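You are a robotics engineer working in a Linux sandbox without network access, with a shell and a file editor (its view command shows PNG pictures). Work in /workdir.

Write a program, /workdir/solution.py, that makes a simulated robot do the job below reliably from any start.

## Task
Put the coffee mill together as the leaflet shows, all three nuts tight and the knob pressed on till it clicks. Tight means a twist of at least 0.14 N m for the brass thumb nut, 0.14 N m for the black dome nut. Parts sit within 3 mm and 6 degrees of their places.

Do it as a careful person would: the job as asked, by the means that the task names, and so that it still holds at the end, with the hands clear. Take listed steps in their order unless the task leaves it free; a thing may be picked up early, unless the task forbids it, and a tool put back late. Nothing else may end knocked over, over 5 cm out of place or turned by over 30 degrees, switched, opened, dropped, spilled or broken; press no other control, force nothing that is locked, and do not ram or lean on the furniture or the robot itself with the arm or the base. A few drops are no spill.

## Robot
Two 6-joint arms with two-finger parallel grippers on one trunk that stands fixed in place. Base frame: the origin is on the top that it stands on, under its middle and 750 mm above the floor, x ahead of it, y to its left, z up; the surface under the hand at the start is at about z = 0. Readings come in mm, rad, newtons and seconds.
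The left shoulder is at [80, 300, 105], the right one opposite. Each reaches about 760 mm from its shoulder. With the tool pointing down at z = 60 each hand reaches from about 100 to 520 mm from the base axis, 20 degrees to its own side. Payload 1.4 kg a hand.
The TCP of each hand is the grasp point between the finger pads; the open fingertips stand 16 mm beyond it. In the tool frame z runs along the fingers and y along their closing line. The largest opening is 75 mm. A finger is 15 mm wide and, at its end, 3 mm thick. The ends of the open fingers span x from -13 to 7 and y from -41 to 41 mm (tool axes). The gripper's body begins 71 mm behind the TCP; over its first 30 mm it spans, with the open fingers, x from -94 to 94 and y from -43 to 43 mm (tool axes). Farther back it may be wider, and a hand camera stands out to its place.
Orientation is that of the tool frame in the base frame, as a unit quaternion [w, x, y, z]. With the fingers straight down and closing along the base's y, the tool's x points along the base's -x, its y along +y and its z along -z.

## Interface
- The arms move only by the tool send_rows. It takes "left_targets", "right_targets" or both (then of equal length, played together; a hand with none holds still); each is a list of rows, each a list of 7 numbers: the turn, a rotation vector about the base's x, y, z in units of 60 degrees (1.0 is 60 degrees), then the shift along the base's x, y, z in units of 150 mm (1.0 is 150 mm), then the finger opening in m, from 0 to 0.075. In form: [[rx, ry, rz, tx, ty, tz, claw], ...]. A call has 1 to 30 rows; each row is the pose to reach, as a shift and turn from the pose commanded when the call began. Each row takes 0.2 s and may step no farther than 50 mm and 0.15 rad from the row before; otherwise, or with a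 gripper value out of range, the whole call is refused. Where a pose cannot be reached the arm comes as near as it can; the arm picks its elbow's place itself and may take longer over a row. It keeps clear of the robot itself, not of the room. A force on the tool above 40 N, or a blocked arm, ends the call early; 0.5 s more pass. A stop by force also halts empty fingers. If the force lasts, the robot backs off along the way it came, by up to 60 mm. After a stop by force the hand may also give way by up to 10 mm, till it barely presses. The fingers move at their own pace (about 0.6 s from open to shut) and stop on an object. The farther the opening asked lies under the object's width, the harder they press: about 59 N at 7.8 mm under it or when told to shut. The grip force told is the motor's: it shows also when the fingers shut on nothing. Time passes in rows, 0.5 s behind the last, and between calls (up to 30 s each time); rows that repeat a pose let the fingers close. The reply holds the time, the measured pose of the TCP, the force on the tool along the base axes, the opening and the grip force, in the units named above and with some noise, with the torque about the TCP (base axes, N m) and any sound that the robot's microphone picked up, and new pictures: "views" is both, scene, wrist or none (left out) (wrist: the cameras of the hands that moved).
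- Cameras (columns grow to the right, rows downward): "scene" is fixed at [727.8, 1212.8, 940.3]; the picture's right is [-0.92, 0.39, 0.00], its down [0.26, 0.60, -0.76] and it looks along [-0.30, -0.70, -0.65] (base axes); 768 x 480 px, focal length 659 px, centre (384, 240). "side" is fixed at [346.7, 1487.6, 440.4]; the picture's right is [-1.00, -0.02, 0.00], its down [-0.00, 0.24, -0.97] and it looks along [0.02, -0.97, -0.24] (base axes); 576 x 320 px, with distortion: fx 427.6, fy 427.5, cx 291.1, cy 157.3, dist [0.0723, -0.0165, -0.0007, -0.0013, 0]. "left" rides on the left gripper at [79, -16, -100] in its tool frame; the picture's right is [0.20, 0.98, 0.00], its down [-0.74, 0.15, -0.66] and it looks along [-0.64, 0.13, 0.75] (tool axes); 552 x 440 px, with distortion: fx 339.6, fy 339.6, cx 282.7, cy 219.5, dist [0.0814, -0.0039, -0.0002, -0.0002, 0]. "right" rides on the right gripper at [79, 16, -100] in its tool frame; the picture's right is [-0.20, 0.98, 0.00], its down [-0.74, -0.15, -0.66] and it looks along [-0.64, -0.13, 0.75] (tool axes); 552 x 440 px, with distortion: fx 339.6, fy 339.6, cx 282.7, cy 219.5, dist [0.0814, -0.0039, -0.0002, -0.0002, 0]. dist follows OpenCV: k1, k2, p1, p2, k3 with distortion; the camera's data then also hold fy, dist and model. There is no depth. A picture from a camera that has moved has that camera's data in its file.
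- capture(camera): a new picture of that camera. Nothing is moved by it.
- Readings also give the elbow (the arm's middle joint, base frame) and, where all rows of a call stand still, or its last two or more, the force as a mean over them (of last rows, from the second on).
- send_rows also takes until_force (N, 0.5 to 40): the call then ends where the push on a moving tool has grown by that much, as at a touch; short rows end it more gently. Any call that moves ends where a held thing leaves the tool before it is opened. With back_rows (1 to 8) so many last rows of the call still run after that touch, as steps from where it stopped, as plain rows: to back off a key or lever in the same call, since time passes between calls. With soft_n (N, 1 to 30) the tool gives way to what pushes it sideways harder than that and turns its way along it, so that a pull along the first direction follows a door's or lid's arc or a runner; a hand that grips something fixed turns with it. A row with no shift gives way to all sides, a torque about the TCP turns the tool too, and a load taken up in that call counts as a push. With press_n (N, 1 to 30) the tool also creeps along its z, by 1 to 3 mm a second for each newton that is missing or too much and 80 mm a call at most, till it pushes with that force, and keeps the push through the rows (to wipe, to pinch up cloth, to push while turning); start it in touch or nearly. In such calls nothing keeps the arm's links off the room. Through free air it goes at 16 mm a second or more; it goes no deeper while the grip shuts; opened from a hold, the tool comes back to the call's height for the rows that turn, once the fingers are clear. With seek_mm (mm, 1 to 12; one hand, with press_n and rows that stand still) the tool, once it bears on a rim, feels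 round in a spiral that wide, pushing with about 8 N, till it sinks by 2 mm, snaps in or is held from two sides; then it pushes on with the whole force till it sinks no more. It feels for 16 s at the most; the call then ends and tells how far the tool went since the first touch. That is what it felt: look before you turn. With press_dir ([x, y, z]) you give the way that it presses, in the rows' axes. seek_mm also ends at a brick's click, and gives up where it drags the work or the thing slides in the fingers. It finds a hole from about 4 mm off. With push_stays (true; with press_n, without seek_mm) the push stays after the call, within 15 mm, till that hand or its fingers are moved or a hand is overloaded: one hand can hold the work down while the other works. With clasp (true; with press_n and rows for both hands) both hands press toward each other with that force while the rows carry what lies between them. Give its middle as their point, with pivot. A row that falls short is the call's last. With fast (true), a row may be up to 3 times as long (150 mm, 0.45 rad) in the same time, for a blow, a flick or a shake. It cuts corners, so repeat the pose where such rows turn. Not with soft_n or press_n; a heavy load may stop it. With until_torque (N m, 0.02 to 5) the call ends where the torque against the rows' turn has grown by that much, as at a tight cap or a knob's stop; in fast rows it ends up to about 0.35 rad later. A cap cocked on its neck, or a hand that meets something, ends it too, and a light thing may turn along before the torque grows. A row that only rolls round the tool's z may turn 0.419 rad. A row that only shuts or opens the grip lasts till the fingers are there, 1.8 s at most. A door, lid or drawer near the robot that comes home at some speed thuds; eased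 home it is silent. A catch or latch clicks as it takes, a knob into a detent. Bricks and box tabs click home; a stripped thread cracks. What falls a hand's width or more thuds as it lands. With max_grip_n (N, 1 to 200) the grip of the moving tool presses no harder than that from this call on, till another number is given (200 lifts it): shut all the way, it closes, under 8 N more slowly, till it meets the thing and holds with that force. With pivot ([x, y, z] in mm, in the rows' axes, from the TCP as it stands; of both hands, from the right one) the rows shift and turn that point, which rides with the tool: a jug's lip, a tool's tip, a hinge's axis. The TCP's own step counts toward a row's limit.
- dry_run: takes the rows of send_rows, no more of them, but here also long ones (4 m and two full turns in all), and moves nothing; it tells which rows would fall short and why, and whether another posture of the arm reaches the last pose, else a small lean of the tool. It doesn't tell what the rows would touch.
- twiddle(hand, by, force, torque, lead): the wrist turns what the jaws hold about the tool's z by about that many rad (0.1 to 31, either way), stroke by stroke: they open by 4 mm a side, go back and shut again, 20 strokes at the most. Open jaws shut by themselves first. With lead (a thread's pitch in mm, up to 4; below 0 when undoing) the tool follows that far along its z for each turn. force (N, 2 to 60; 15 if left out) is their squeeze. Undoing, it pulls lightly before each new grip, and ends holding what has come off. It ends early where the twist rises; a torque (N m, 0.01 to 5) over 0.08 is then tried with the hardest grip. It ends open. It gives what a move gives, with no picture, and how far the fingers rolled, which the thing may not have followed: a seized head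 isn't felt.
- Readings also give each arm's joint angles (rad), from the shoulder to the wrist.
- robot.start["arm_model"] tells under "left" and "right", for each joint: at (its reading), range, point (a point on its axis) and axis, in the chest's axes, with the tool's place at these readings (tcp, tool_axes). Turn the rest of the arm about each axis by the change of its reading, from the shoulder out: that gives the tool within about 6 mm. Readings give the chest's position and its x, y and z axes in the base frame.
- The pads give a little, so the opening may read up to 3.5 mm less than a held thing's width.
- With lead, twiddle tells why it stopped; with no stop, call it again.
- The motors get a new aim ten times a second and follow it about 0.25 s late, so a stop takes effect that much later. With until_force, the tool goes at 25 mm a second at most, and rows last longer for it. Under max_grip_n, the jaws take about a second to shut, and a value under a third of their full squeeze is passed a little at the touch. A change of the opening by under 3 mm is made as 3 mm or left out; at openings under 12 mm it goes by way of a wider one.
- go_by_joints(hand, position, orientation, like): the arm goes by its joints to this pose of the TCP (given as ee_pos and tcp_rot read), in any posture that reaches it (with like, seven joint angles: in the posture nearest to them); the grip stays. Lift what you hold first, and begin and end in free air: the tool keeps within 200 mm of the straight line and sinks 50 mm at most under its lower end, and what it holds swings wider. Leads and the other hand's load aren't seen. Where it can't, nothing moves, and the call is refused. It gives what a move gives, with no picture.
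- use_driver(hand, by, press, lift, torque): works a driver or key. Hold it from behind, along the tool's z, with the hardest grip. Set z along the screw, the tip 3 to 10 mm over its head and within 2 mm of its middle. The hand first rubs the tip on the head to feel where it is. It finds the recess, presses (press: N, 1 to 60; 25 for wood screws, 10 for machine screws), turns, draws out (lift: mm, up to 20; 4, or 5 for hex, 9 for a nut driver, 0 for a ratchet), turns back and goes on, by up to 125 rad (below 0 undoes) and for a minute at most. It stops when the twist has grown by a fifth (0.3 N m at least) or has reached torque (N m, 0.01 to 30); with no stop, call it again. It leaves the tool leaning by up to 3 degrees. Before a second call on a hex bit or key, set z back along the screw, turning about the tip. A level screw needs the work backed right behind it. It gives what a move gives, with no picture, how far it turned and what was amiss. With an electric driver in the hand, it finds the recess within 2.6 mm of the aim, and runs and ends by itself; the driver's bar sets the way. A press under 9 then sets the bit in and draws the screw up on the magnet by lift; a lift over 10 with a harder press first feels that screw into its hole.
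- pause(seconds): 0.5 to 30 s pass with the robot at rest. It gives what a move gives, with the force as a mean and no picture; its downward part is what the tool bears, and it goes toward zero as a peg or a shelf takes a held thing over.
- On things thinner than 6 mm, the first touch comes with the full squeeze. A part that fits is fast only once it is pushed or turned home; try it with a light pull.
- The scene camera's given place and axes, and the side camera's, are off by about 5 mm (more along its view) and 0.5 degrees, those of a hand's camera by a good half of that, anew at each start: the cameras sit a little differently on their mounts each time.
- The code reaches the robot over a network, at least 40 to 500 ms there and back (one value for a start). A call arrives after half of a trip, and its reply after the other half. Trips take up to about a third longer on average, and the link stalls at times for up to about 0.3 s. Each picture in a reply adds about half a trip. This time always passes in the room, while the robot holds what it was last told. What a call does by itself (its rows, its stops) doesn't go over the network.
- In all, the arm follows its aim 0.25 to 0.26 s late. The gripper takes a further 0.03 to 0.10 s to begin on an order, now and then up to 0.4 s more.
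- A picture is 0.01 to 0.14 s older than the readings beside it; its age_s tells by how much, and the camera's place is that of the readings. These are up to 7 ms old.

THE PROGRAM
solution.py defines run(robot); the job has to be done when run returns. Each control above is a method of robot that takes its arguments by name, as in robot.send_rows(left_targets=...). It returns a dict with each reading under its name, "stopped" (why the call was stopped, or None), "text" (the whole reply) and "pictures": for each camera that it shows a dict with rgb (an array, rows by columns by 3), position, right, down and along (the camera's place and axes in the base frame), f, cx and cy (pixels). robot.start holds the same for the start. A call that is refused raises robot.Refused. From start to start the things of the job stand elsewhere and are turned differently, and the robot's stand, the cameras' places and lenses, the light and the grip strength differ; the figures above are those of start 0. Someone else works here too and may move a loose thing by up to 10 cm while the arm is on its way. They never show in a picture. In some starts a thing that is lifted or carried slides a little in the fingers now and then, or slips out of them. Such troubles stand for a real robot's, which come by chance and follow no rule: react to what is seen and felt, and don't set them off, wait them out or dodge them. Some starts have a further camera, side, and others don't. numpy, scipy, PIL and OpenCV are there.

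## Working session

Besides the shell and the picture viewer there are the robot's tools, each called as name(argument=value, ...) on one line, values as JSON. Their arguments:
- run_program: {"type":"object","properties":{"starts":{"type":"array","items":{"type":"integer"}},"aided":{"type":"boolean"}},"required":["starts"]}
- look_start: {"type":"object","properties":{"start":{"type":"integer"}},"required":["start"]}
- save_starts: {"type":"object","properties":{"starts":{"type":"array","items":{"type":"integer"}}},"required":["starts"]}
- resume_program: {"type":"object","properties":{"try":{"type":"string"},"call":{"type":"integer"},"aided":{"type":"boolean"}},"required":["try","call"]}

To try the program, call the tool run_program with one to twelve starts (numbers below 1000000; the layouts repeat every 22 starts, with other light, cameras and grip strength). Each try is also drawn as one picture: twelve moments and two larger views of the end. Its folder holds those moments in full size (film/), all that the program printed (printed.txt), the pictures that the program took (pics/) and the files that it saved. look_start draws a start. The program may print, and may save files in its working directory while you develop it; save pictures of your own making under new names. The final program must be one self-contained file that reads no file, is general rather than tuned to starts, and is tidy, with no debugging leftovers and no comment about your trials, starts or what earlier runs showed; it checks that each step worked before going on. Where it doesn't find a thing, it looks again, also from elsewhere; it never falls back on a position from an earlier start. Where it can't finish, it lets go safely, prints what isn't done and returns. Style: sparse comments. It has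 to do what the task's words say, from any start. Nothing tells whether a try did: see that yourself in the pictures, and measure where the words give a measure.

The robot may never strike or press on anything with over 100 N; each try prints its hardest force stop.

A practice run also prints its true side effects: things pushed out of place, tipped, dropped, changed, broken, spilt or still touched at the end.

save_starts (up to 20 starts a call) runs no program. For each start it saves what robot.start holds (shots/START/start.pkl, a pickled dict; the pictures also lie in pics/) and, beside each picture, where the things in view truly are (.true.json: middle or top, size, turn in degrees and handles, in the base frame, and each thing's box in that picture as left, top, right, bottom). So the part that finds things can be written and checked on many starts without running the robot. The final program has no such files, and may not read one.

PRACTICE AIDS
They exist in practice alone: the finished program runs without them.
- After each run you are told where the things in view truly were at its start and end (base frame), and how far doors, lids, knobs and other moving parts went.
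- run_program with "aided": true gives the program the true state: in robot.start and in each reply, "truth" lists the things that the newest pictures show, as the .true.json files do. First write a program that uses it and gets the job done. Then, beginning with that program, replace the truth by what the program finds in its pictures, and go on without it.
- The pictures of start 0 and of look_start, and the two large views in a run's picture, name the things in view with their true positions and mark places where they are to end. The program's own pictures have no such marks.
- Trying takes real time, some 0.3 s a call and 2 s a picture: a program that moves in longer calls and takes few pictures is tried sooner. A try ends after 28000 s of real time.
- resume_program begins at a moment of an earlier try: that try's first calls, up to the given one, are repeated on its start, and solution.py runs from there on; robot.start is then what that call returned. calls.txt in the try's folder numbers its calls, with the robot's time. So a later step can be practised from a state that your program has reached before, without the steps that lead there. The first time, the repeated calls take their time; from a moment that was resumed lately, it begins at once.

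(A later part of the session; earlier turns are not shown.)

```bash
cd /workdir; cat src/10_geom.py src/20_solids.py src/25_parts.py
```

```text
"""Assemble the coffee mill: find the parts by their outlines, then fit them in the leaflet's order."""
import functools
import itertools
import math
import re

import cv2
import numpy as np
from scipy import ndimage
from scipy.optimize import least_squares
from scipy.spatial import ConvexHull
from scipy.spatial.distance import cdist
from scipy.spatial.transform import Rotation

# ---------------------------------------------------------------- geometry (mm, rad)

PI = math.pi
DEG = PI / 180
UP = np.array([0.0, 0.0, 1.0])


def vec(*v):
    return np.array(v, float)


def norm(v):
    return math.sqrt(np.dot(v, v))


def unit(v):
    return v / (np.linalg.norm(v, axis=-1, keepdims=True) + 1e-12)


def wrap(a, period=2 * PI):
    return (a + period / 2) % period - period / 2


def skew(v):
    return np.array([[0, -v[2], v[1]], [v[2], 0, -v[0]], [-v[1], v[0], 0.0]])


def rot(w):
    a = norm(w)
    if a < 1e-9:
        return np.eye(3) + skew(w)
    k = skew(np.asarray(w) / a)
    return np.eye(3) + math.sin(a) * k + (1 - math.cos(a)) * k @ k


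def rotvec(R):
    v = vec(R[2, 1] - R[1, 2], R[0, 2] - R[2, 0], R[1, 0] - R[0, 1]) / 2
    s, c = norm(v), (R[0, 0] + R[1, 1] + R[2, 2] - 1) / 2
    if c < -0.99:
        return Rotation.from_matrix(R[:3, :3]).as_rotvec()
    return v if s < 1e-9 else v * (math.atan2(s, c) / s)


def rx(a):
    c, s = math.cos(a), math.sin(a)
    return np.array([[1, 0, 0], [0, c, -s], [0, s, c]])


def ry(a):
    c, s = math.cos(a), math.sin(a)
    return np.array([[c, 0, s], [0, 1, 0], [-s, 0, c]])


def rz(a):
    c, s = math.cos(a), math.sin(a)
    return np.array([[c, -s, 0], [s, c, 0], [0, 0, 1]])


def pose(p=(0, 0, 0), R=None):
    T = np.eye(4)
    T[:3, 3] = p
    if R is not None:
        T[:3, :3] = R
    return T


def flat(x, y, yaw=0.0, z=0.0):
    return pose((x, y, z), rz(yaw))


def inv(T):
    return pose(-T[:3, :3].T @ T[:3, 3], T[:3, :3].T)


def apply(T, P):
    return np.asarray(P, float) @ T[:3, :3].T + T[:3, 3]


def shifted(T, d):
    return pose(T[:3, 3] + d, T[:3, :3])


def lifted(T, height):
    T = np.array(T)
    T[..., 2, 3] += height
    return T


def turned(T, w, about):
    R = rot(w)
    return pose(about + R @ (T[:3, 3] - about), R @ T[:3, :3])


def step(T, d):
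    """T moved by the twist d = (shift, turn), given in its own axes."""
    return T @ pose(d[:3], rot(d[3:]))


def twist(A, B):
    """The twist that takes pose A to pose B."""
    R = A[:3, :3].T
    return np.concatenate([R @ (B[:3, 3] - A[:3, 3]), rotvec(R @ B[:3, :3])])


def adjoint(T):
    A = np.zeros((6, 6))
    A[:3, :3] = A[3:, 3:] = T[:3, :3]
    A[:3, 3:] = skew(T[:3, 3]) @ T[:3, :3]
    return A


def yaw_of(T):
    return math.atan2(T[1, 0] - T[0, 1], T[0, 0] + T[1, 1])


def bearing(v):
    return math.atan2(v[1], v[0])


def tilt_of(T):
    return math.acos(min(1.0, max(-1.0, T[2, 2])))


def spread(mm, deg):
    return np.diag(np.concatenate([np.broadcast_to(mm, 3), np.broadcast_to(deg, 3) * DEG]) ** 2)


def about(point, cov):
    A = adjoint(pose(point))
    return A @ cov @ A.T


# ---------------------------------------------------------------- solids

def polygon_distance(poly, Q):
    d2, inside = np.full(len(Q), np.inf), np.zeros(len(Q), bool)
    for a, b in zip(poly, np.roll(poly, -1, 0)):
        e, w = b - a, Q - a
        t = np.clip(w @ e / (e @ e + 1e-12), 0, 1)
        d2 = np.minimum(d2, (w[:, 0] - t * e[0]) ** 2 + (w[:, 1] - t * e[1]) ** 2)
        if e[1]:
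            inside ^= ((a[1] > Q[:, 1]) != (b[1] > Q[:, 1])) & (w[:, 0] < w[:, 1] * e[0] / e[1])
    return np.sqrt(d2) * np.where(inside, -1, 1)


def circle(r, n=24, x=0.0, y=0.0, phase=0.0):
    a = phase + np.arange(n) * 2 * PI / n
    return np.stack([x + r * np.cos(a), y + r * np.sin(a)], 1)


def rounded(hx, hy, r, n=4):
    return np.array([(sx * (hx - r) + r * math.cos(a), sy * (hy - r) + r * math.sin(a))
                     for k, (sx, sy) in enumerate([(1, 1), (-1, 1), (-1, -1), (1, -1)])
                     for a in np.linspace(k * PI / 2, (k + 1) * PI / 2, n + 1)])


class Piece:
    """A stack of rings: a prism or a turned form, added to a solid or cut from it."""

    def __init__(self, rings, distance, cut, frame):
        self.rings, self.local_distance, self.cut = rings, distance, cut
        self.frame = np.eye(4) if frame is None else frame

    def distance(self, P):
        return self.local_distance(apply(inv(self.frame), P))

    def edges(self):
        """Rows of: start, end and the normals of the two faces that meet there."""
        A = self.rings
        B = np.roll(A, -1, 1)
        N = unit(np.cross(B[:-1] - A[1:], B[1:] - A[:-1]))
        cap = np.broadcast_to(UP, (1,) + N.shape[1:])
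        around = np.stack([A, B, np.concatenate([-cap, N]), np.concatenate([N, cap])], 2)
        along = np.stack([A[:-1], A[1:], np.roll(N, 1, 1), N], 2)
        E = np.concatenate([around.reshape(-1, 4, 3), along.reshape(-1, 4, 3)]) @ self.frame[:3, :3].T
        E[:, :2] += self.frame[:3, 3]
        return E


def prism(poly, z0, z1, cut=False, frame=None):
    poly = np.asarray(poly, float)

    def distance(P):
        a, b = polygon_distance(poly, P[:, :2]), np.maximum(z0 - P[:, 2], P[:, 2] - z1)
        return np.minimum(np.maximum(a, b), 0) + np.hypot(np.maximum(a, 0), np.maximum(b, 0))
    return Piece(np.array([np.c_[poly, np.full(len(poly), z)] for z in (z0, z1)]), distance, cut, frame)


def box(x0, x1, y0, y1, z0, z1, cut=False, frame=None):
    return prism([(x0, y0), (x1, y0), (x1, y1), (x0, y1)], z0, z1, cut, frame)


def lathe(profile, cut=False, frame=None, n=40):
    profile = np.asarray(profile, float)
    section = np.vstack([profile, profile[::-1] * [-1, 1]])
    rings = np.array([np.c_[circle(r, n), np.full(n, z)] for r, z in profile])
    return Piece(rings, lambda P: polygon_distance(section, np.c_[np.hypot(P[:, 0], P[:, 1]), P[:, 2]]), cut, frame)


def loft(sections, cut=False, frame=None):
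    """Rectangles (x0, x1, y0, y1, z), joined in the order of their z."""
    rings = np.array([[(x0, y0, z), (x1, y0, z), (x1, y1, z), (x0, y1, z)] for x0, x1, y0, y1, z in sections], float)
    x0, x1, y0, y1, z = np.array(sections, float).T
    front, side = (np.vstack([np.c_[b, z], np.c_[a, z][::-1]]) for a, b in ((x0, x1), (y0, y1)))
    return Piece(rings, lambda P: np.maximum(polygon_distance(front, P[:, ::2]), polygon_distance(side, P[:, 1:])),
                 cut, frame)


def rod(r, z0, z1, cut=False, frame=None, n=24):
    return lathe([(r, z0), (r, z1)], cut, frame, n)


class Solid:
    """Pieces combined in order, with points along its edges and a table of distances to it."""

    def __init__(self, pieces, spacing=1.2, cell=1.0, turns=1, crisp=1.0, tilts=(0,), roll=0, rough=0.0):
        self.pieces, self.cell, self.turns, self.crisp, self.rough = pieces, cell, turns, crisp, rough
        self.stances = [ry(tilt * DEG) @ rz(roll * DEG * (0 < tilt < 180)) for tilt in tilts]
        corners = np.vstack([apply(p.frame, p.rings.reshape(-1, 3)) for p in pieces if not p.cut])
        self.lo, self.hi = corners.min(0), corners.max(0)
        self.middle = (self.lo + self.hi) / 2
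        self.radius = np.linalg.norm(corners - self.middle, axis=1).max()
        self.hull = corners[ConvexHull(corners).vertices]
        E = np.vstack([p.edges() for p in pieces])
        length = np.linalg.norm(E[:, 1] - E[:, 0], axis=1)
        count = np.ceil(length / spacing).astype(int)
        row = np.repeat(np.arange(len(E)), count)
        t = np.concatenate([(np.arange(n) + 0.5) / n for n in count if n])
        P = E[row, 0] + (E[row, 1] - E[row, 0]) * t[:, None]
        T, N1, N2 = unit(E[row, 1] - E[row, 0]), E[row, 2], E[row, 3]
        a, b = self.facing(P, T, N1), self.facing(P, T, N2)
        keep, N1, N2 = a * b != 0, N1 * a[:, None], N2 * b[:, None]
        self.source = row[keep], t[keep]
        self.P, self.T, self.N1, self.N2 = P[keep], T[keep], N1[keep], N2[keep]
        self.length = (length / np.maximum(count, 1))[row[keep]]
        self.sharp = np.sum(self.N1 * self.N2, 1) < math.cos(38 * DEG)
        self.shell, self.table = np.vstack([self.hull, self.P[::10]]), None

    def attitudes(self, stance):
        """All the ways it can lie in a stance, 10 degrees apart."""
        span = 360 if abs(stance[2, 2]) < 0.99 else 360 // (self.turns or 36)
        return [rz(yaw * DEG) @ stance for yaw in range(0, span, 10)]

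    def level(self, T):
        """The way of lying on the table that comes nearest to a pose."""
        stance = max(self.stances, key=lambda R: R[2, 2] * T[2, 2] + norm(R[2, :2]) * norm(T[2, :2]))
        return rz(bearing(T[:3, 2]) if abs(stance[2, 2]) < 0.99 else bearing(T[:3, 1]) - PI / 2) @ stance

    def resting(self, x, y, R):
        """The pose in which it lies on the table with its middle over (x, y)."""
        return pose((*(vec(x, y) - R[:2] @ self.middle), -(self.hull @ R[2]).min()), R)

    def sliding(self, T, mm, deg):
        """The covariance for having slid, turned or rolled on the table."""
        A, rolls = adjoint(inv(T) @ pose(apply(T, self.middle))), self.turns == 2 and abs(T[2, 2]) < 0.5
        return A @ spread((mm, mm, 0.1), (0.1, 0.1, deg)) @ A.T + spread(0, (0, 0, 1.5 * deg * rolls))

    def keep_edges(self, keep):
        self.P, self.T, self.N1, self.N2, self.length, self.sharp = (
            a[keep] for a in (self.P, self.T, self.N1, self.N2, self.length, self.sharp))

    def exact(self, P):
        d = np.full(len(P), np.inf)
        for p in self.pieces:
            d = np.maximum(d, -p.distance(P)) if p.cut else np.minimum(d, p.distance(P))
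        return d

    def facing(self, P, T, N):
        """+1 or -1 where a face with normal N or -N ends at the edge point, else 0."""
        S = np.cross(T, N)
        return np.sign(sum(k * (self.exact(P + 0.6 * s * S - 0.2 * k * N) < 0) for s in (1, -1) for k in (1, -1)))

    def distance(self, P):
        if self.table is None:
            self.origin = self.lo - 6
            axes = [np.arange(a, b + 6 + self.cell, self.cell) for a, b in zip(self.origin, self.hi)]
            slabs = (np.stack(np.meshgrid(xs, *axes[1:], indexing="ij"), -1) for xs in np.array_split(axes[0], 12))
            self.table = np.vstack([self.exact(s.reshape(-1, 3)).reshape(s.shape[:3]) for s in slabs], dtype=np.float32)
        at = (P - self.origin) / self.cell
        near = np.clip(at, 0, np.array(self.table.shape) - 1)
        d = ndimage.map_coordinates(self.table, near.T, order=1)
        return np.where(d > 0, np.hypot(d, np.linalg.norm(at - near, axis=1) * self.cell), d)

    def hides(self, P, eye, grow=-0.3):
        """Which of the points P are hidden from the eye by this solid (all in its own axes)."""
        way = eye - P
        far = np.linalg.norm(way, axis=1)
        way = way / far[:, None]
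        with np.errstate(divide="ignore", invalid="ignore"):
            a, b = (self.lo - 1 - max(grow, 0) - P) / way, (self.hi + 1 + max(grow, 0) - P) / way
        s = np.maximum(np.minimum(a, b).max(1), 0.0)
        end = np.minimum(np.maximum(a, b).min(1), far)
        hidden, live = np.zeros(len(P), bool), np.flatnonzero(s < end)
        while len(live):
            d = self.distance(P[live] + way[live] * s[live, None]) - grow
            hidden[live[d < 0]] = True
            s[live] += np.maximum(d, self.cell * 0.8)
            live = live[(d >= 0) & (s[live] < end[live])]
        return hidden

    def outline(self, eye):
        """Indices of the edge points that show from the eye, and whether each bounds a face."""
        way = unit(eye - self.P)
        a, b = np.sum(way * self.N1, 1), np.sum(way * self.N2, 1)
        rim = (a > 0) != (b > 0)
        k = np.flatnonzero(rim | (self.sharp & (a > 0) & (b > 0)))
        k = k[~self.hides(self.P[k], eye)]
        return k, rim[k]


# ---------------------------------------------------------------- the kit, each part upright with its foot at z = 0

STUD = 51.3
STUD_TOP = 93.0
PLATE = 76.0
POCKET = 62.0
FRONT = -65.0
SILL = 9.5
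EAR = 4.5
CRANK = 85.0
SPINDLE_TOP = 105.0
FORWARD = pose(R=rx(PI / 2))
DIAGONAL = flat(0, 0, PI / 4)
BOARD = pose((0, -95, 0), rx(60 * DEG))


def kit():
    studs = [flat(s * STUD, s * STUD) for s in (1, -1)]
    body = [prism(rounded(65.1, 65.1, 8.1), POCKET, PLATE), box(-65, 65, FRONT, 65, SILL, 54.2),
            prism(rounded(68.1, 68.1, 4.7, 2), 54.2, POCKET), box(-69.9, 69.9, FRONT, 69.9, 0, SILL),
            box(-46.2, 46.2, FRONT, 46, SILL, 54.2, True), prism(circle(21.9, 16), POCKET, PLATE, True),
            box(-27.6, 27.6, -4.85, 4.85, POCKET, PLATE, True), rod(4.5, 54.2, POCKET, True),
            box(7.5, 16.8, -9.1, 9.1, 54.2, POCKET, True), box(-16.8, -7.5, -9.1, 9.1, 54.2, POCKET, True)]
    body += [rod(2.7, PLATE, STUD_TOP, frame=at) for at in studs]
    drawer = [box(-44.45, 44.45, 0, 107.35, 0, 35.6), box(-39.6, 39.6, 0, 102.45, 4.2, 35.6, True),
              box(-51.75, 51.75, -7.9, 0, 0, 41.5),
              lathe([(4, 7.9), (4, 19.1), (8.8, 21.1), (8.8, 26.3), (5.5, 28.6)], frame=pose((0, 0, 21.3)) @ FORWARD)]
    ring = [rod(20.85, 0, 21.7, n=40), box(-26.5, 26.5, -4.1, 4.1, 0, 11.5), lathe([(13.4, 0), (16.3, 21.7)], True)]
    spindle = [rod(4, -8, 0), lathe([(12.1, 0), (12.4, 5.9), (6.5, 20.4)]), rod(4.92, 20.4, 84),
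               box(-3.35, 3.35, -3.35, 3.35, 84, 92.4), rod(2.75, 92.4, SPINDLE_TOP)]
    block = [prism(rounded(35, 35, 6, 3), 0, 14)]
    ear = [(30, -14.2), *circle(12.1, 12, 72.55, 0, -PI / 2)[:7], (30, 14.2)]
    hopper = [rod(33.7, 0, EAR, n=20), prism(np.vstack([ear, np.negative(ear)]), 0, EAR, frame=DIAGONAL),
              lathe([(27, EAR), (27, 12.2), (40.1, 35.9), (40.1, 45.8)]), rod(22, 0, 10.3, True),
              lathe([(17.1, 10.3), (37, 35.9), (37, 45.8)], True), box(-37.8, 37.8, -2.1, 2.1, 37.7, 45.8),
              rod(9.4, 36.5, 45.8), rod(5.7, 36.5, 45.8, True)]
    hopper += [rod(3.9, 0, EAR, True, at) for at in studs]
    nut = [rod(6.8, 0, 5), rod(10.6, 5, 14.7), rod(3.7, 0, 14.7, True)]
    lid = [lathe([(41.1, 0), (41.1, 2.7), (14.95, 5.4), (14.95, 13.6)]), rod(5.2, 0, 13.6, True)]
    wheel = [rod(19.45, 0, 9.6, n=40), rod(5.6, 0, 9.6, True)]
    crank = [rod(11.75, 0, 7.4, n=14), rod(8.9, 0, 7.4, frame=flat(CRANK, 0), n=14), box(0, CRANK, -7, 7, 0, 7.4),
             rod(2.95, 7.4, 23.2, frame=flat(CRANK, 0)), box(-4, 4, -4, 4, 0, 7.4, True)]
    dome = [lathe([(10.75, 0), (10.75, 12.3), (9, 16.4), (5.1, 19.2), (0.5, 20)])]
    knob = [lathe([(9.9, 0), (9.9, 18.4), (14.4, 26.7), (13.9, 31.5), (12.6, 34.4), (6.9, 38.4), (0.5, 40)]),
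            rod(3.5, 0, 16, True)]
    wedge = prism([(-95, 0), (56.5, 262.5), (96.5, 0)], -212, 212, frame=pose(R=np.eye(3)[[2, 0, 1]]))
    easel = Solid([wedge], 6, 6, rough=8)
    easel.keep_edges(np.minimum(easel.N1[:, 1], easel.N2[:, 1]) < -0.5)
    sweep = Solid([rod(CRANK + 9, -13, 24), rod(CRANK - 6, 7.5, 30, True)], 20, 2)
    return {"body": Solid(body, 2, 1.5, crisp=0.8), "drawer": Solid(drawer, 2, 1.5, crisp=0.85), "sweep": sweep,
            "ring": Solid(ring, turns=2, tilts=(0, 90, 180), roll=90),
            "spindle": Solid(spindle, 1, 0.8, turns=4, crisp=0.8, tilts=(95.3,)),
            "block": Solid(block, 2, 1.5, turns=4),
            "hopper": Solid(hopper, 1.6, 1.2, turns=2, crisp=0.9, tilts=(0, 79), roll=45),
            "nut": Solid(nut, 1, 0.8, turns=0, crisp=0.8, tilts=(0, 52.8, 90, 180)), "lid": Solid(lid, turns=0),
            "wheel": Solid(wheel, turns=0, crisp=0.7), "crank": Solid(crank, crisp=0.9), "easel": easel,
            "dome": Solid(dome, 1, 0.8, turns=0, tilts=(0, 90)), "knob": Solid(knob, turns=0, tilts=(80.4, 0))}


# ---------------------------------------------------------------- the gripper, in tool axes

TIP = 15.0
PAD = vec(-1.5, 0, 11)
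OPEN = 75.0
FINGER = [(-75, 5.6, 3.95, 23, -64), (-63.5, 5.7, 3.05, 22.9, -48.7), (-30.8, 5.8, 0.95, 7.25, -11.2),
          (-5.4, 5.9, -0.5, 2.6, 14.7)]
SLIDE = (-94, 6, -48, 48, -95, -62)


def finger(side, width=0.0):
    sections = [(x0, x1, *sorted((side * y0, side * y1)), z) for x0, x1, y0, y1, z in FINGER]
    return loft(sections, frame=pose((0, side * width / 2, 0)))


def finger_skin():
    x0, x1, y0, y1, z = np.array(FINGER).T
    points = []
    for level in (14.7, 12, 8, 4, 0, -5, -11, -18, -26, -35, -45, -55):
        a, b, c, d = (np.interp(level, z, v) for v in (x0, x1, y0, y1))
        points += [(x, y, level) for x in np.linspace(a, b, 4 if level > 5 else 6) for y in (c, d)]
    return np.array(points)
```

```bash
cd /workdir; cat src/30_vision.py src/40_belief.py
```

```text
# ---------------------------------------------------------------- pictures

FAINT = 0.018
TINT_SPREAD = vec(0.025, 0.13, 0.25)


class Picture:
    def __init__(self, data):
        self.rgb = np.ascontiguousarray(data["rgb"])
        self.size = self.rgb.shape[1::-1]
        self.focal = vec(data["f"], data.get("fy", data["f"]))
        self.centre = vec(data["cx"], data["cy"])
        self.dist = np.array(data.get("dist", np.zeros(5)), float)
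        u, _, v = np.linalg.svd(np.array([data["right"], data["down"], data["along"]], float).T)
        self.given = pose(data["position"], u @ v)

    @property
    @functools.lru_cache(1)
    def tone(self):
        return cv2.GaussianBlur(np.log(self.rgb.astype(np.float32) + 24), (0, 0), 0.6)

    @property
    @functools.lru_cache(1)
    def tints(self):
        """How green, warm and bright each pixel is."""
        r, g, b = np.moveaxis(self.tone, 2, 0)
        return np.dstack([g - (r + b) / 2, r - b, (r + g + b) / 3]) / TINT_SPREAD.astype(np.float32)

    def project(self, P):
        x = P[..., :2] / np.maximum(P[..., 2:], 1.0)
        r2 = np.minimum(np.sum(x * x, -1, keepdims=True), 2.0)
        return x * (1 + r2 * (self.dist[0] + r2 * self.dist[1])) * self.focal + self.centre

    def rays(self, uv):
        x = y = (np.asarray(uv, float) - self.centre) / self.focal
        for _ in range(4):
            r2 = np.sum(x * x, -1, keepdims=True)
            x = y / (1 + r2 * (self.dist[0] + r2 * self.dist[1]))
        return unit(np.concatenate([x, np.ones_like(x[..., :1])], -1))

    def within(self, uv, margin=3):
        return np.all((uv > margin) & (uv < np.array(self.size) - 1 - margin), -1)

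    def sample(self, image, uv):
        grid = uv.reshape(len(uv), -1, 2).astype(np.float32)
        out = cv2.remap(image, grid, None, cv2.INTER_LINEAR, borderMode=cv2.BORDER_REPLICATE)
        return out.reshape(uv.shape[:-1] + image.shape[2:])

    @functools.lru_cache(1)
    def edges(self):
        """For each of 12 directions, how clearly each pixel is on an edge of that direction (0 to 127)."""
        gx, gy = (cv2.Sobel(self.tone, -1, i, 1 - i, scale=1 / 8) for i in (1, 0))
        xx, yy, xy = (cv2.GaussianBlur((a * b).mean(2), (0, 0), 0.6) for a, b in ((gx, gx), (gy, gy), (gx, gy)))
        power, angle = np.hypot(xx - yy, 2 * xy), 0.5 * np.arctan2(2 * xy, xx - yy)
        crest = np.minimum(power / (cv2.dilate(power, np.ones((3, 3))) + 1e-9), 1)
        strength = 127 * power / (power + FAINT ** 2) * crest
        return [np.rint(strength * np.exp(-(wrap(angle - k * PI / 12, PI) / 0.27) ** 2)).astype(np.uint8)
                for k in range(12)]

    @functools.lru_cache(5)
    def edge_maps(self, slack):
        """For each direction, how much nearer a pixel is to an edge of that direction than to others."""
        disc = cv2.getStructuringElement(cv2.MORPH_ELLIPSE, (2 * slack + 1,) * 2)
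        near = np.array([cv2.GaussianBlur(cv2.dilate(m, disc), (0, 0), 0.4 + 0.5 * slack) for m in self.edges()])
        return near.view(np.int8) - np.rint(0.8 * near.mean(0)).astype(np.int8)


class Outline:
    """The visible edge points of a solid that lies at pose T in a picture's camera axes."""

    def __init__(self, pic, solid, T, screens=(), most=500):
        k, rim = solid.outline(inv(T)[:3, 3])
        self.pic, self.P, self.T = pic, solid.P[k], solid.T[k]
        uv, _, scale = self.place(T)
        weight = solid.length[k] * scale * np.where(rim, 1.0, 0.6)
        self.whole = weight.sum()
        C = apply(T, self.P)
        keep = np.flatnonzero(pic.within(uv) & (C[:, 2] > 20) & (scale > 0.15 * pic.focal[0] / C[:, 2]))
        for other, at, grow in screens:
            back = inv(at)
            keep = keep[~other.hides(apply(back, C[keep]), back[:3, 3], grow)]
        skip = max(1, -(-len(keep) // most))
        keep = keep[::skip]
        self.index, self.P, self.T, self.weight = k[keep], self.P[keep], self.T[keep], weight[keep] * skip
        self.shown = self.weight.sum()

    def place(self, T):
        C = apply(T, self.P)
        uv = self.pic.project(C)
        along = (self.pic.project(C + 0.1 * self.T @ T[:3, :3].T) - uv) * 10
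        return uv, unit(along)[:, ::-1] * [1, -1], np.linalg.norm(along, axis=1)

    def slide(self, T, reach, slack):
        """How well the outline meets edges for every shift of up to `reach` pixels."""
        uv, normal, _ = self.place(T)
        maps = self.pic.edge_maps(slack)
        bins = np.round(np.arctan2(normal[:, 1], normal[:, 0]) * 12 / PI).astype(int) % 12
        n, (w, h) = 2 * reach + 1, self.pic.size
        score = np.zeros((n, n), np.float32)
        for (u, v), b, weight in zip(np.round(uv).astype(int) - reach, bins, self.weight):
            u0, v0, u1, v1 = max(u, 0), max(v, 0), min(u + n, w), min(v + n, h)
            if u1 > u0 and v1 > v0:
                score[v0 - v:v1 - v, u0 - u:u1 - u] += maps[b, v0:v1, u0:u1] * np.float32(weight)
        return score / max(127 * self.shown, 1e-6)

    def edges_near(self, uv, normal, reach):
        """Offsets and strengths of the edges that cross each point's normal."""
        s = np.arange(-reach - 1, reach + 1.01, 0.5)
        side = normal[:, ::-1] * [1, -1]
        lines = [self.pic.sample(self.pic.tone, (uv + side * t)[:, None] + normal[:, None] * s[:, None])
                 for t in (-1.5, 0, 1.5)]
        line = sum(lines) / 3
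        g = np.sqrt(np.mean((line[:, 2:] - line[:, :-2]) ** 2, 2))
        askew = np.sqrt(np.mean((lines[2] - lines[0]) ** 2, 2))[:, 2:-2] / 3
        a, b, c = g[:, :-2], g[:, 1:-1], g[:, 2:]
        peak = (b >= a) & (b > c)
        offset = s[2:-2] + 0.25 * (a - c) / np.minimum(a - 2 * b + c, -1e-9) * peak
        return offset, peak * b ** 2 / (b ** 2 + FAINT ** 2) * np.exp(-(askew / (0.45 * b + 0.004)) ** 2)

    def equations(self, T, width):
        """Jacobian, offsets and weights of the points against their best edges."""
        uv, normal, _ = self.place(T)
        offset, strength = self.edges_near(uv, normal, math.ceil(2.5 * width))
        liking = strength * np.exp(-0.5 * (offset / width) ** 2)
        best = liking.argmax(1)[:, None]
        offset, liking = (np.take_along_axis(a, best, 1)[:, 0] for a in (offset, liking))
        C = apply(T, self.P)
        g = np.stack([np.sum((self.pic.project(C + 0.05 * a) - uv) * normal, 1) * 20 for a in T[:3, :3].T], 1)
        return np.hstack([g, np.cross(self.P, g)]), offset, liking


class Fit:
    """A solid's pose in camera axes, refined on the edges from a start pose under a prior."""

    def __init__(self, pic, solid, start, prior, cov, screens=(), widths=(4, 2.5, 1.5, 1.0)):
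        self.solid, self.focal = solid, pic.focal[0]
        self.T, self.score, self.shown, self.part, self.info = start, 0.0, 0.0, 0.0, np.zeros((6, 6))
        self.surprise = 0.0
        stiff = np.linalg.inv(cov)
        for n, width in enumerate(widths):
            if n % 2 == 0:
                self.outline = line = Outline(pic, solid, self.T, screens)
                if len(line.P) < 6:
                    return
            for _ in range(3):
                J, offset, liking = line.equations(self.T, width)
                w = line.weight * liking / (liking + 0.15) / (12 * (0.4 * width) ** 2)
                self.info, pull = J.T @ (J * w[:, None]), J.T @ (w * offset)
                d = np.linalg.solve(self.info + stiff, pull + stiff @ twist(self.T, prior))
                self.T, self.pull = step(self.T, d), pull - self.info @ d
        self.score = float(line.weight @ liking / line.shown)
        self.shown, self.part = line.shown, min(1.0, line.shown / line.whole)
        d = twist(prior, self.T)
        self.surprise = float(d @ stiff @ d)

    def blunted(self):
        """The fit's information and pull, allowing for the flaws of model and lens."""
        centre, shape = self.outline.P.mean(0), np.cov(self.outline.P.T)
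        middle = apply(self.T, centre)
        far, ray, rough = norm(middle), self.T[:3, :3].T @ unit(middle), self.solid.rough
        sizes, axes = np.linalg.eigh(np.trace(shape) * np.eye(3) - shape)
        sizes = 2 * np.sqrt(np.abs(sizes)) + 1
        flaws = 0.002 + (0.15 + 0.2 * far / self.focal) / sizes * np.sqrt(sizes[1] / sizes) + rough / 4 * DEG
        cov = spread(0.08 + 0.25 * far / self.focal + rough, 0)
        cov[:3, :3] += np.outer(ray, ray) * (far * flaws[1]) ** 2
        cov[3:, 3:] = axes * flaws ** 2 @ axes.T
        cov = about(centre, cov)
        cov[5, 5] += 1e3 * (self.solid.turns == 0)
        soften = np.linalg.inv(np.eye(6) + self.info @ cov)
        info = soften @ self.info
        return (info + info.T) / 2, soften @ self.pull


def peaks(score, count, apart=3):
    top = score >= cv2.dilate(score, np.ones((2 * apart + 1,) * 2))
    v, u = np.nonzero(top)
    order = np.argsort(-score[v, u])[:count]
    return [(score[v[i], u[i]], vec(u[i], v[i]) - len(score) // 2) for i in order]


def locate(pic, solid, T, cov, screens, rng):
    """The best fit of a solid that is expected at T, with this covariance; None where it is out of sight."""
    middle = apply(T, solid.middle)
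    if middle[2] < 20:
        return None
    screens = [(other, at, grow) for other, at, grow in screens if overlaps(solid, T, other, at)]
    line = Outline(pic, solid, T, screens, 200)
    if len(line.P) < 8 or line.shown < 0.12 * line.whole:
        return None
    P = line.P[::max(1, len(line.P) // 20)]
    uv = pic.project(apply(T, P))
    J = np.stack([(pic.project(apply(step(T, 1e-3 * a), P)) - uv) * 1e3 for a in np.eye(6)], 2)
    H = J.mean(0)
    S = H @ cov @ H.T + np.eye(2)
    gain = cov @ H.T @ np.linalg.inv(S)
    rest = cov - gain @ H @ cov
    blur = math.sqrt(np.einsum("nij,jk,nik->", J, rest, J) / len(P))
    reach = min(70, math.ceil(3 * math.sqrt(np.linalg.eigvalsh(S)[1])))
    values, axes = np.linalg.eigh(rest)
    starts = []
    for k in range(min(24, 1 + int(max(blur - 2, 0) ** 2))):
        d = axes @ (np.sqrt(np.maximum(values, 0)) * rng.normal(size=6)) * (k > 0)
        line = Outline(pic, solid, step(T, d), screens, 150) if k else line
        for score, shift in peaks(line.slide(step(T, d), reach, 1 if blur < 1.5 else 2), 3):
            starts.append((score - 0.006 * shift @ np.linalg.solve(S, shift), step(T, d + gain @ shift)))
    starts.sort(key=lambda s: -s[0])
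    starts = [T] + [start for score, start in starts[:4] if score > 0.7 * starts[0][0]]
    widths = (4, 2.5, 1.5, 1.0) if blur > 1.5 else (2.5, 1.5, 1.2, 1.0)
    fits = [f for f in (Fit(pic, solid, start, T, cov, screens, widths) for start in starts) if f.shown]
    return max(fits, key=lambda f: f.score - 0.004 * f.surprise, default=None)


def overlaps(solid, T, other, at):
    a, b = apply(T, solid.middle), apply(at, other.middle)
    if norm(b) - other.radius > norm(a) + solid.radius:
        return False
    span = sum(math.asin(min(1, r / norm(c))) if r < norm(c) else PI for r, c in ((solid.radius, a), (other.radius, b)))
    return math.acos(min(1, max(-1, unit(a) @ unit(b)))) < span


# ---------------------------------------------------------------- what is believed, and how surely

NODES = 35


def surprise(cov, miss, info, pull):
    """How unlikely a measurement is that misses a pose of this covariance by a twist."""
    g = pull + info @ miss
    return float(g @ np.linalg.pinv(info + info @ cov @ info, 1e-12, True) @ g)


class Uncertain:
    """A pose together with how it depends on the errors of all nodes."""

    def __init__(self, T, J=None):
        self.T, self.J = T, np.zeros((6, 6 * NODES)) if J is None else J

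    def __matmul__(self, other):
        if isinstance(other, Uncertain):
            return Uncertain(self.T @ other.T, adjoint(inv(other.T)) @ self.J + other.J)
        return Uncertain(self.T @ other, adjoint(inv(other)) @ self.J)

    def inverse(self):
        return Uncertain(inv(self.T), -adjoint(self.T) @ self.J)


class Node:
    def __init__(self, index):
        self.at, self.T, self.total = slice(6 * index, 6 * index + 6), np.eye(4), np.zeros(6)

    def value(self):
        U = Uncertain(self.T)
        U.J[:, self.at] = np.eye(6)
        return U


class Belief:
    """A Kalman filter over poses: the links of both arms, the cameras and all things."""

    def __init__(self):
        self.nodes, self.cov = [], np.zeros((6 * NODES, 6 * NODES))

    def add(self, cov, T=None):
        node = Node(len(self.nodes))
        self.nodes.append(node)
        self.reset(node, node.T if T is None else T, cov)
        return node

    def reset(self, node, T, cov):
        self.assign(node, Uncertain(T))
        self.loosen(node, cov)

    def assign(self, node, U):
        rows = U.J @ self.cov
        node.T, self.cov[node.at], self.cov[:, node.at] = U.T, rows, rows.T
        self.cov[node.at, node.at] = rows @ U.J.T

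    def loosen(self, node, cov):
        self.cov[node.at, node.at] += cov

    def fade(self, node, keep, cov):
        U = node.value()
        self.assign(node, Uncertain(step(np.eye(4), keep * twist(np.eye(4), node.T)), keep * U.J))
        self.loosen(node, (1 - keep ** 2) * cov)

    def spread(self, U):
        return U.J @ self.cov @ U.J.T

    def update(self, U, T, info, pull=0.0):
        """Take in that U was measured as T, with this information matrix."""
        across = self.cov @ U.J.T
        gain = across @ np.linalg.inv(np.eye(6) + info @ U.J @ across)
        change = gain @ (pull + info @ twist(U.T, T))
        self.cov -= gain @ info @ across.T
        self.cov = (self.cov + self.cov.T) / 2
        for node in self.nodes:
            node.T, node.total = step(node.T, change[node.at]), node.total + change[node.at]

    def tell(self, U, T, mm, deg):
        self.update(U, T, np.diag(1 / np.diag(spread(mm, deg))))
```

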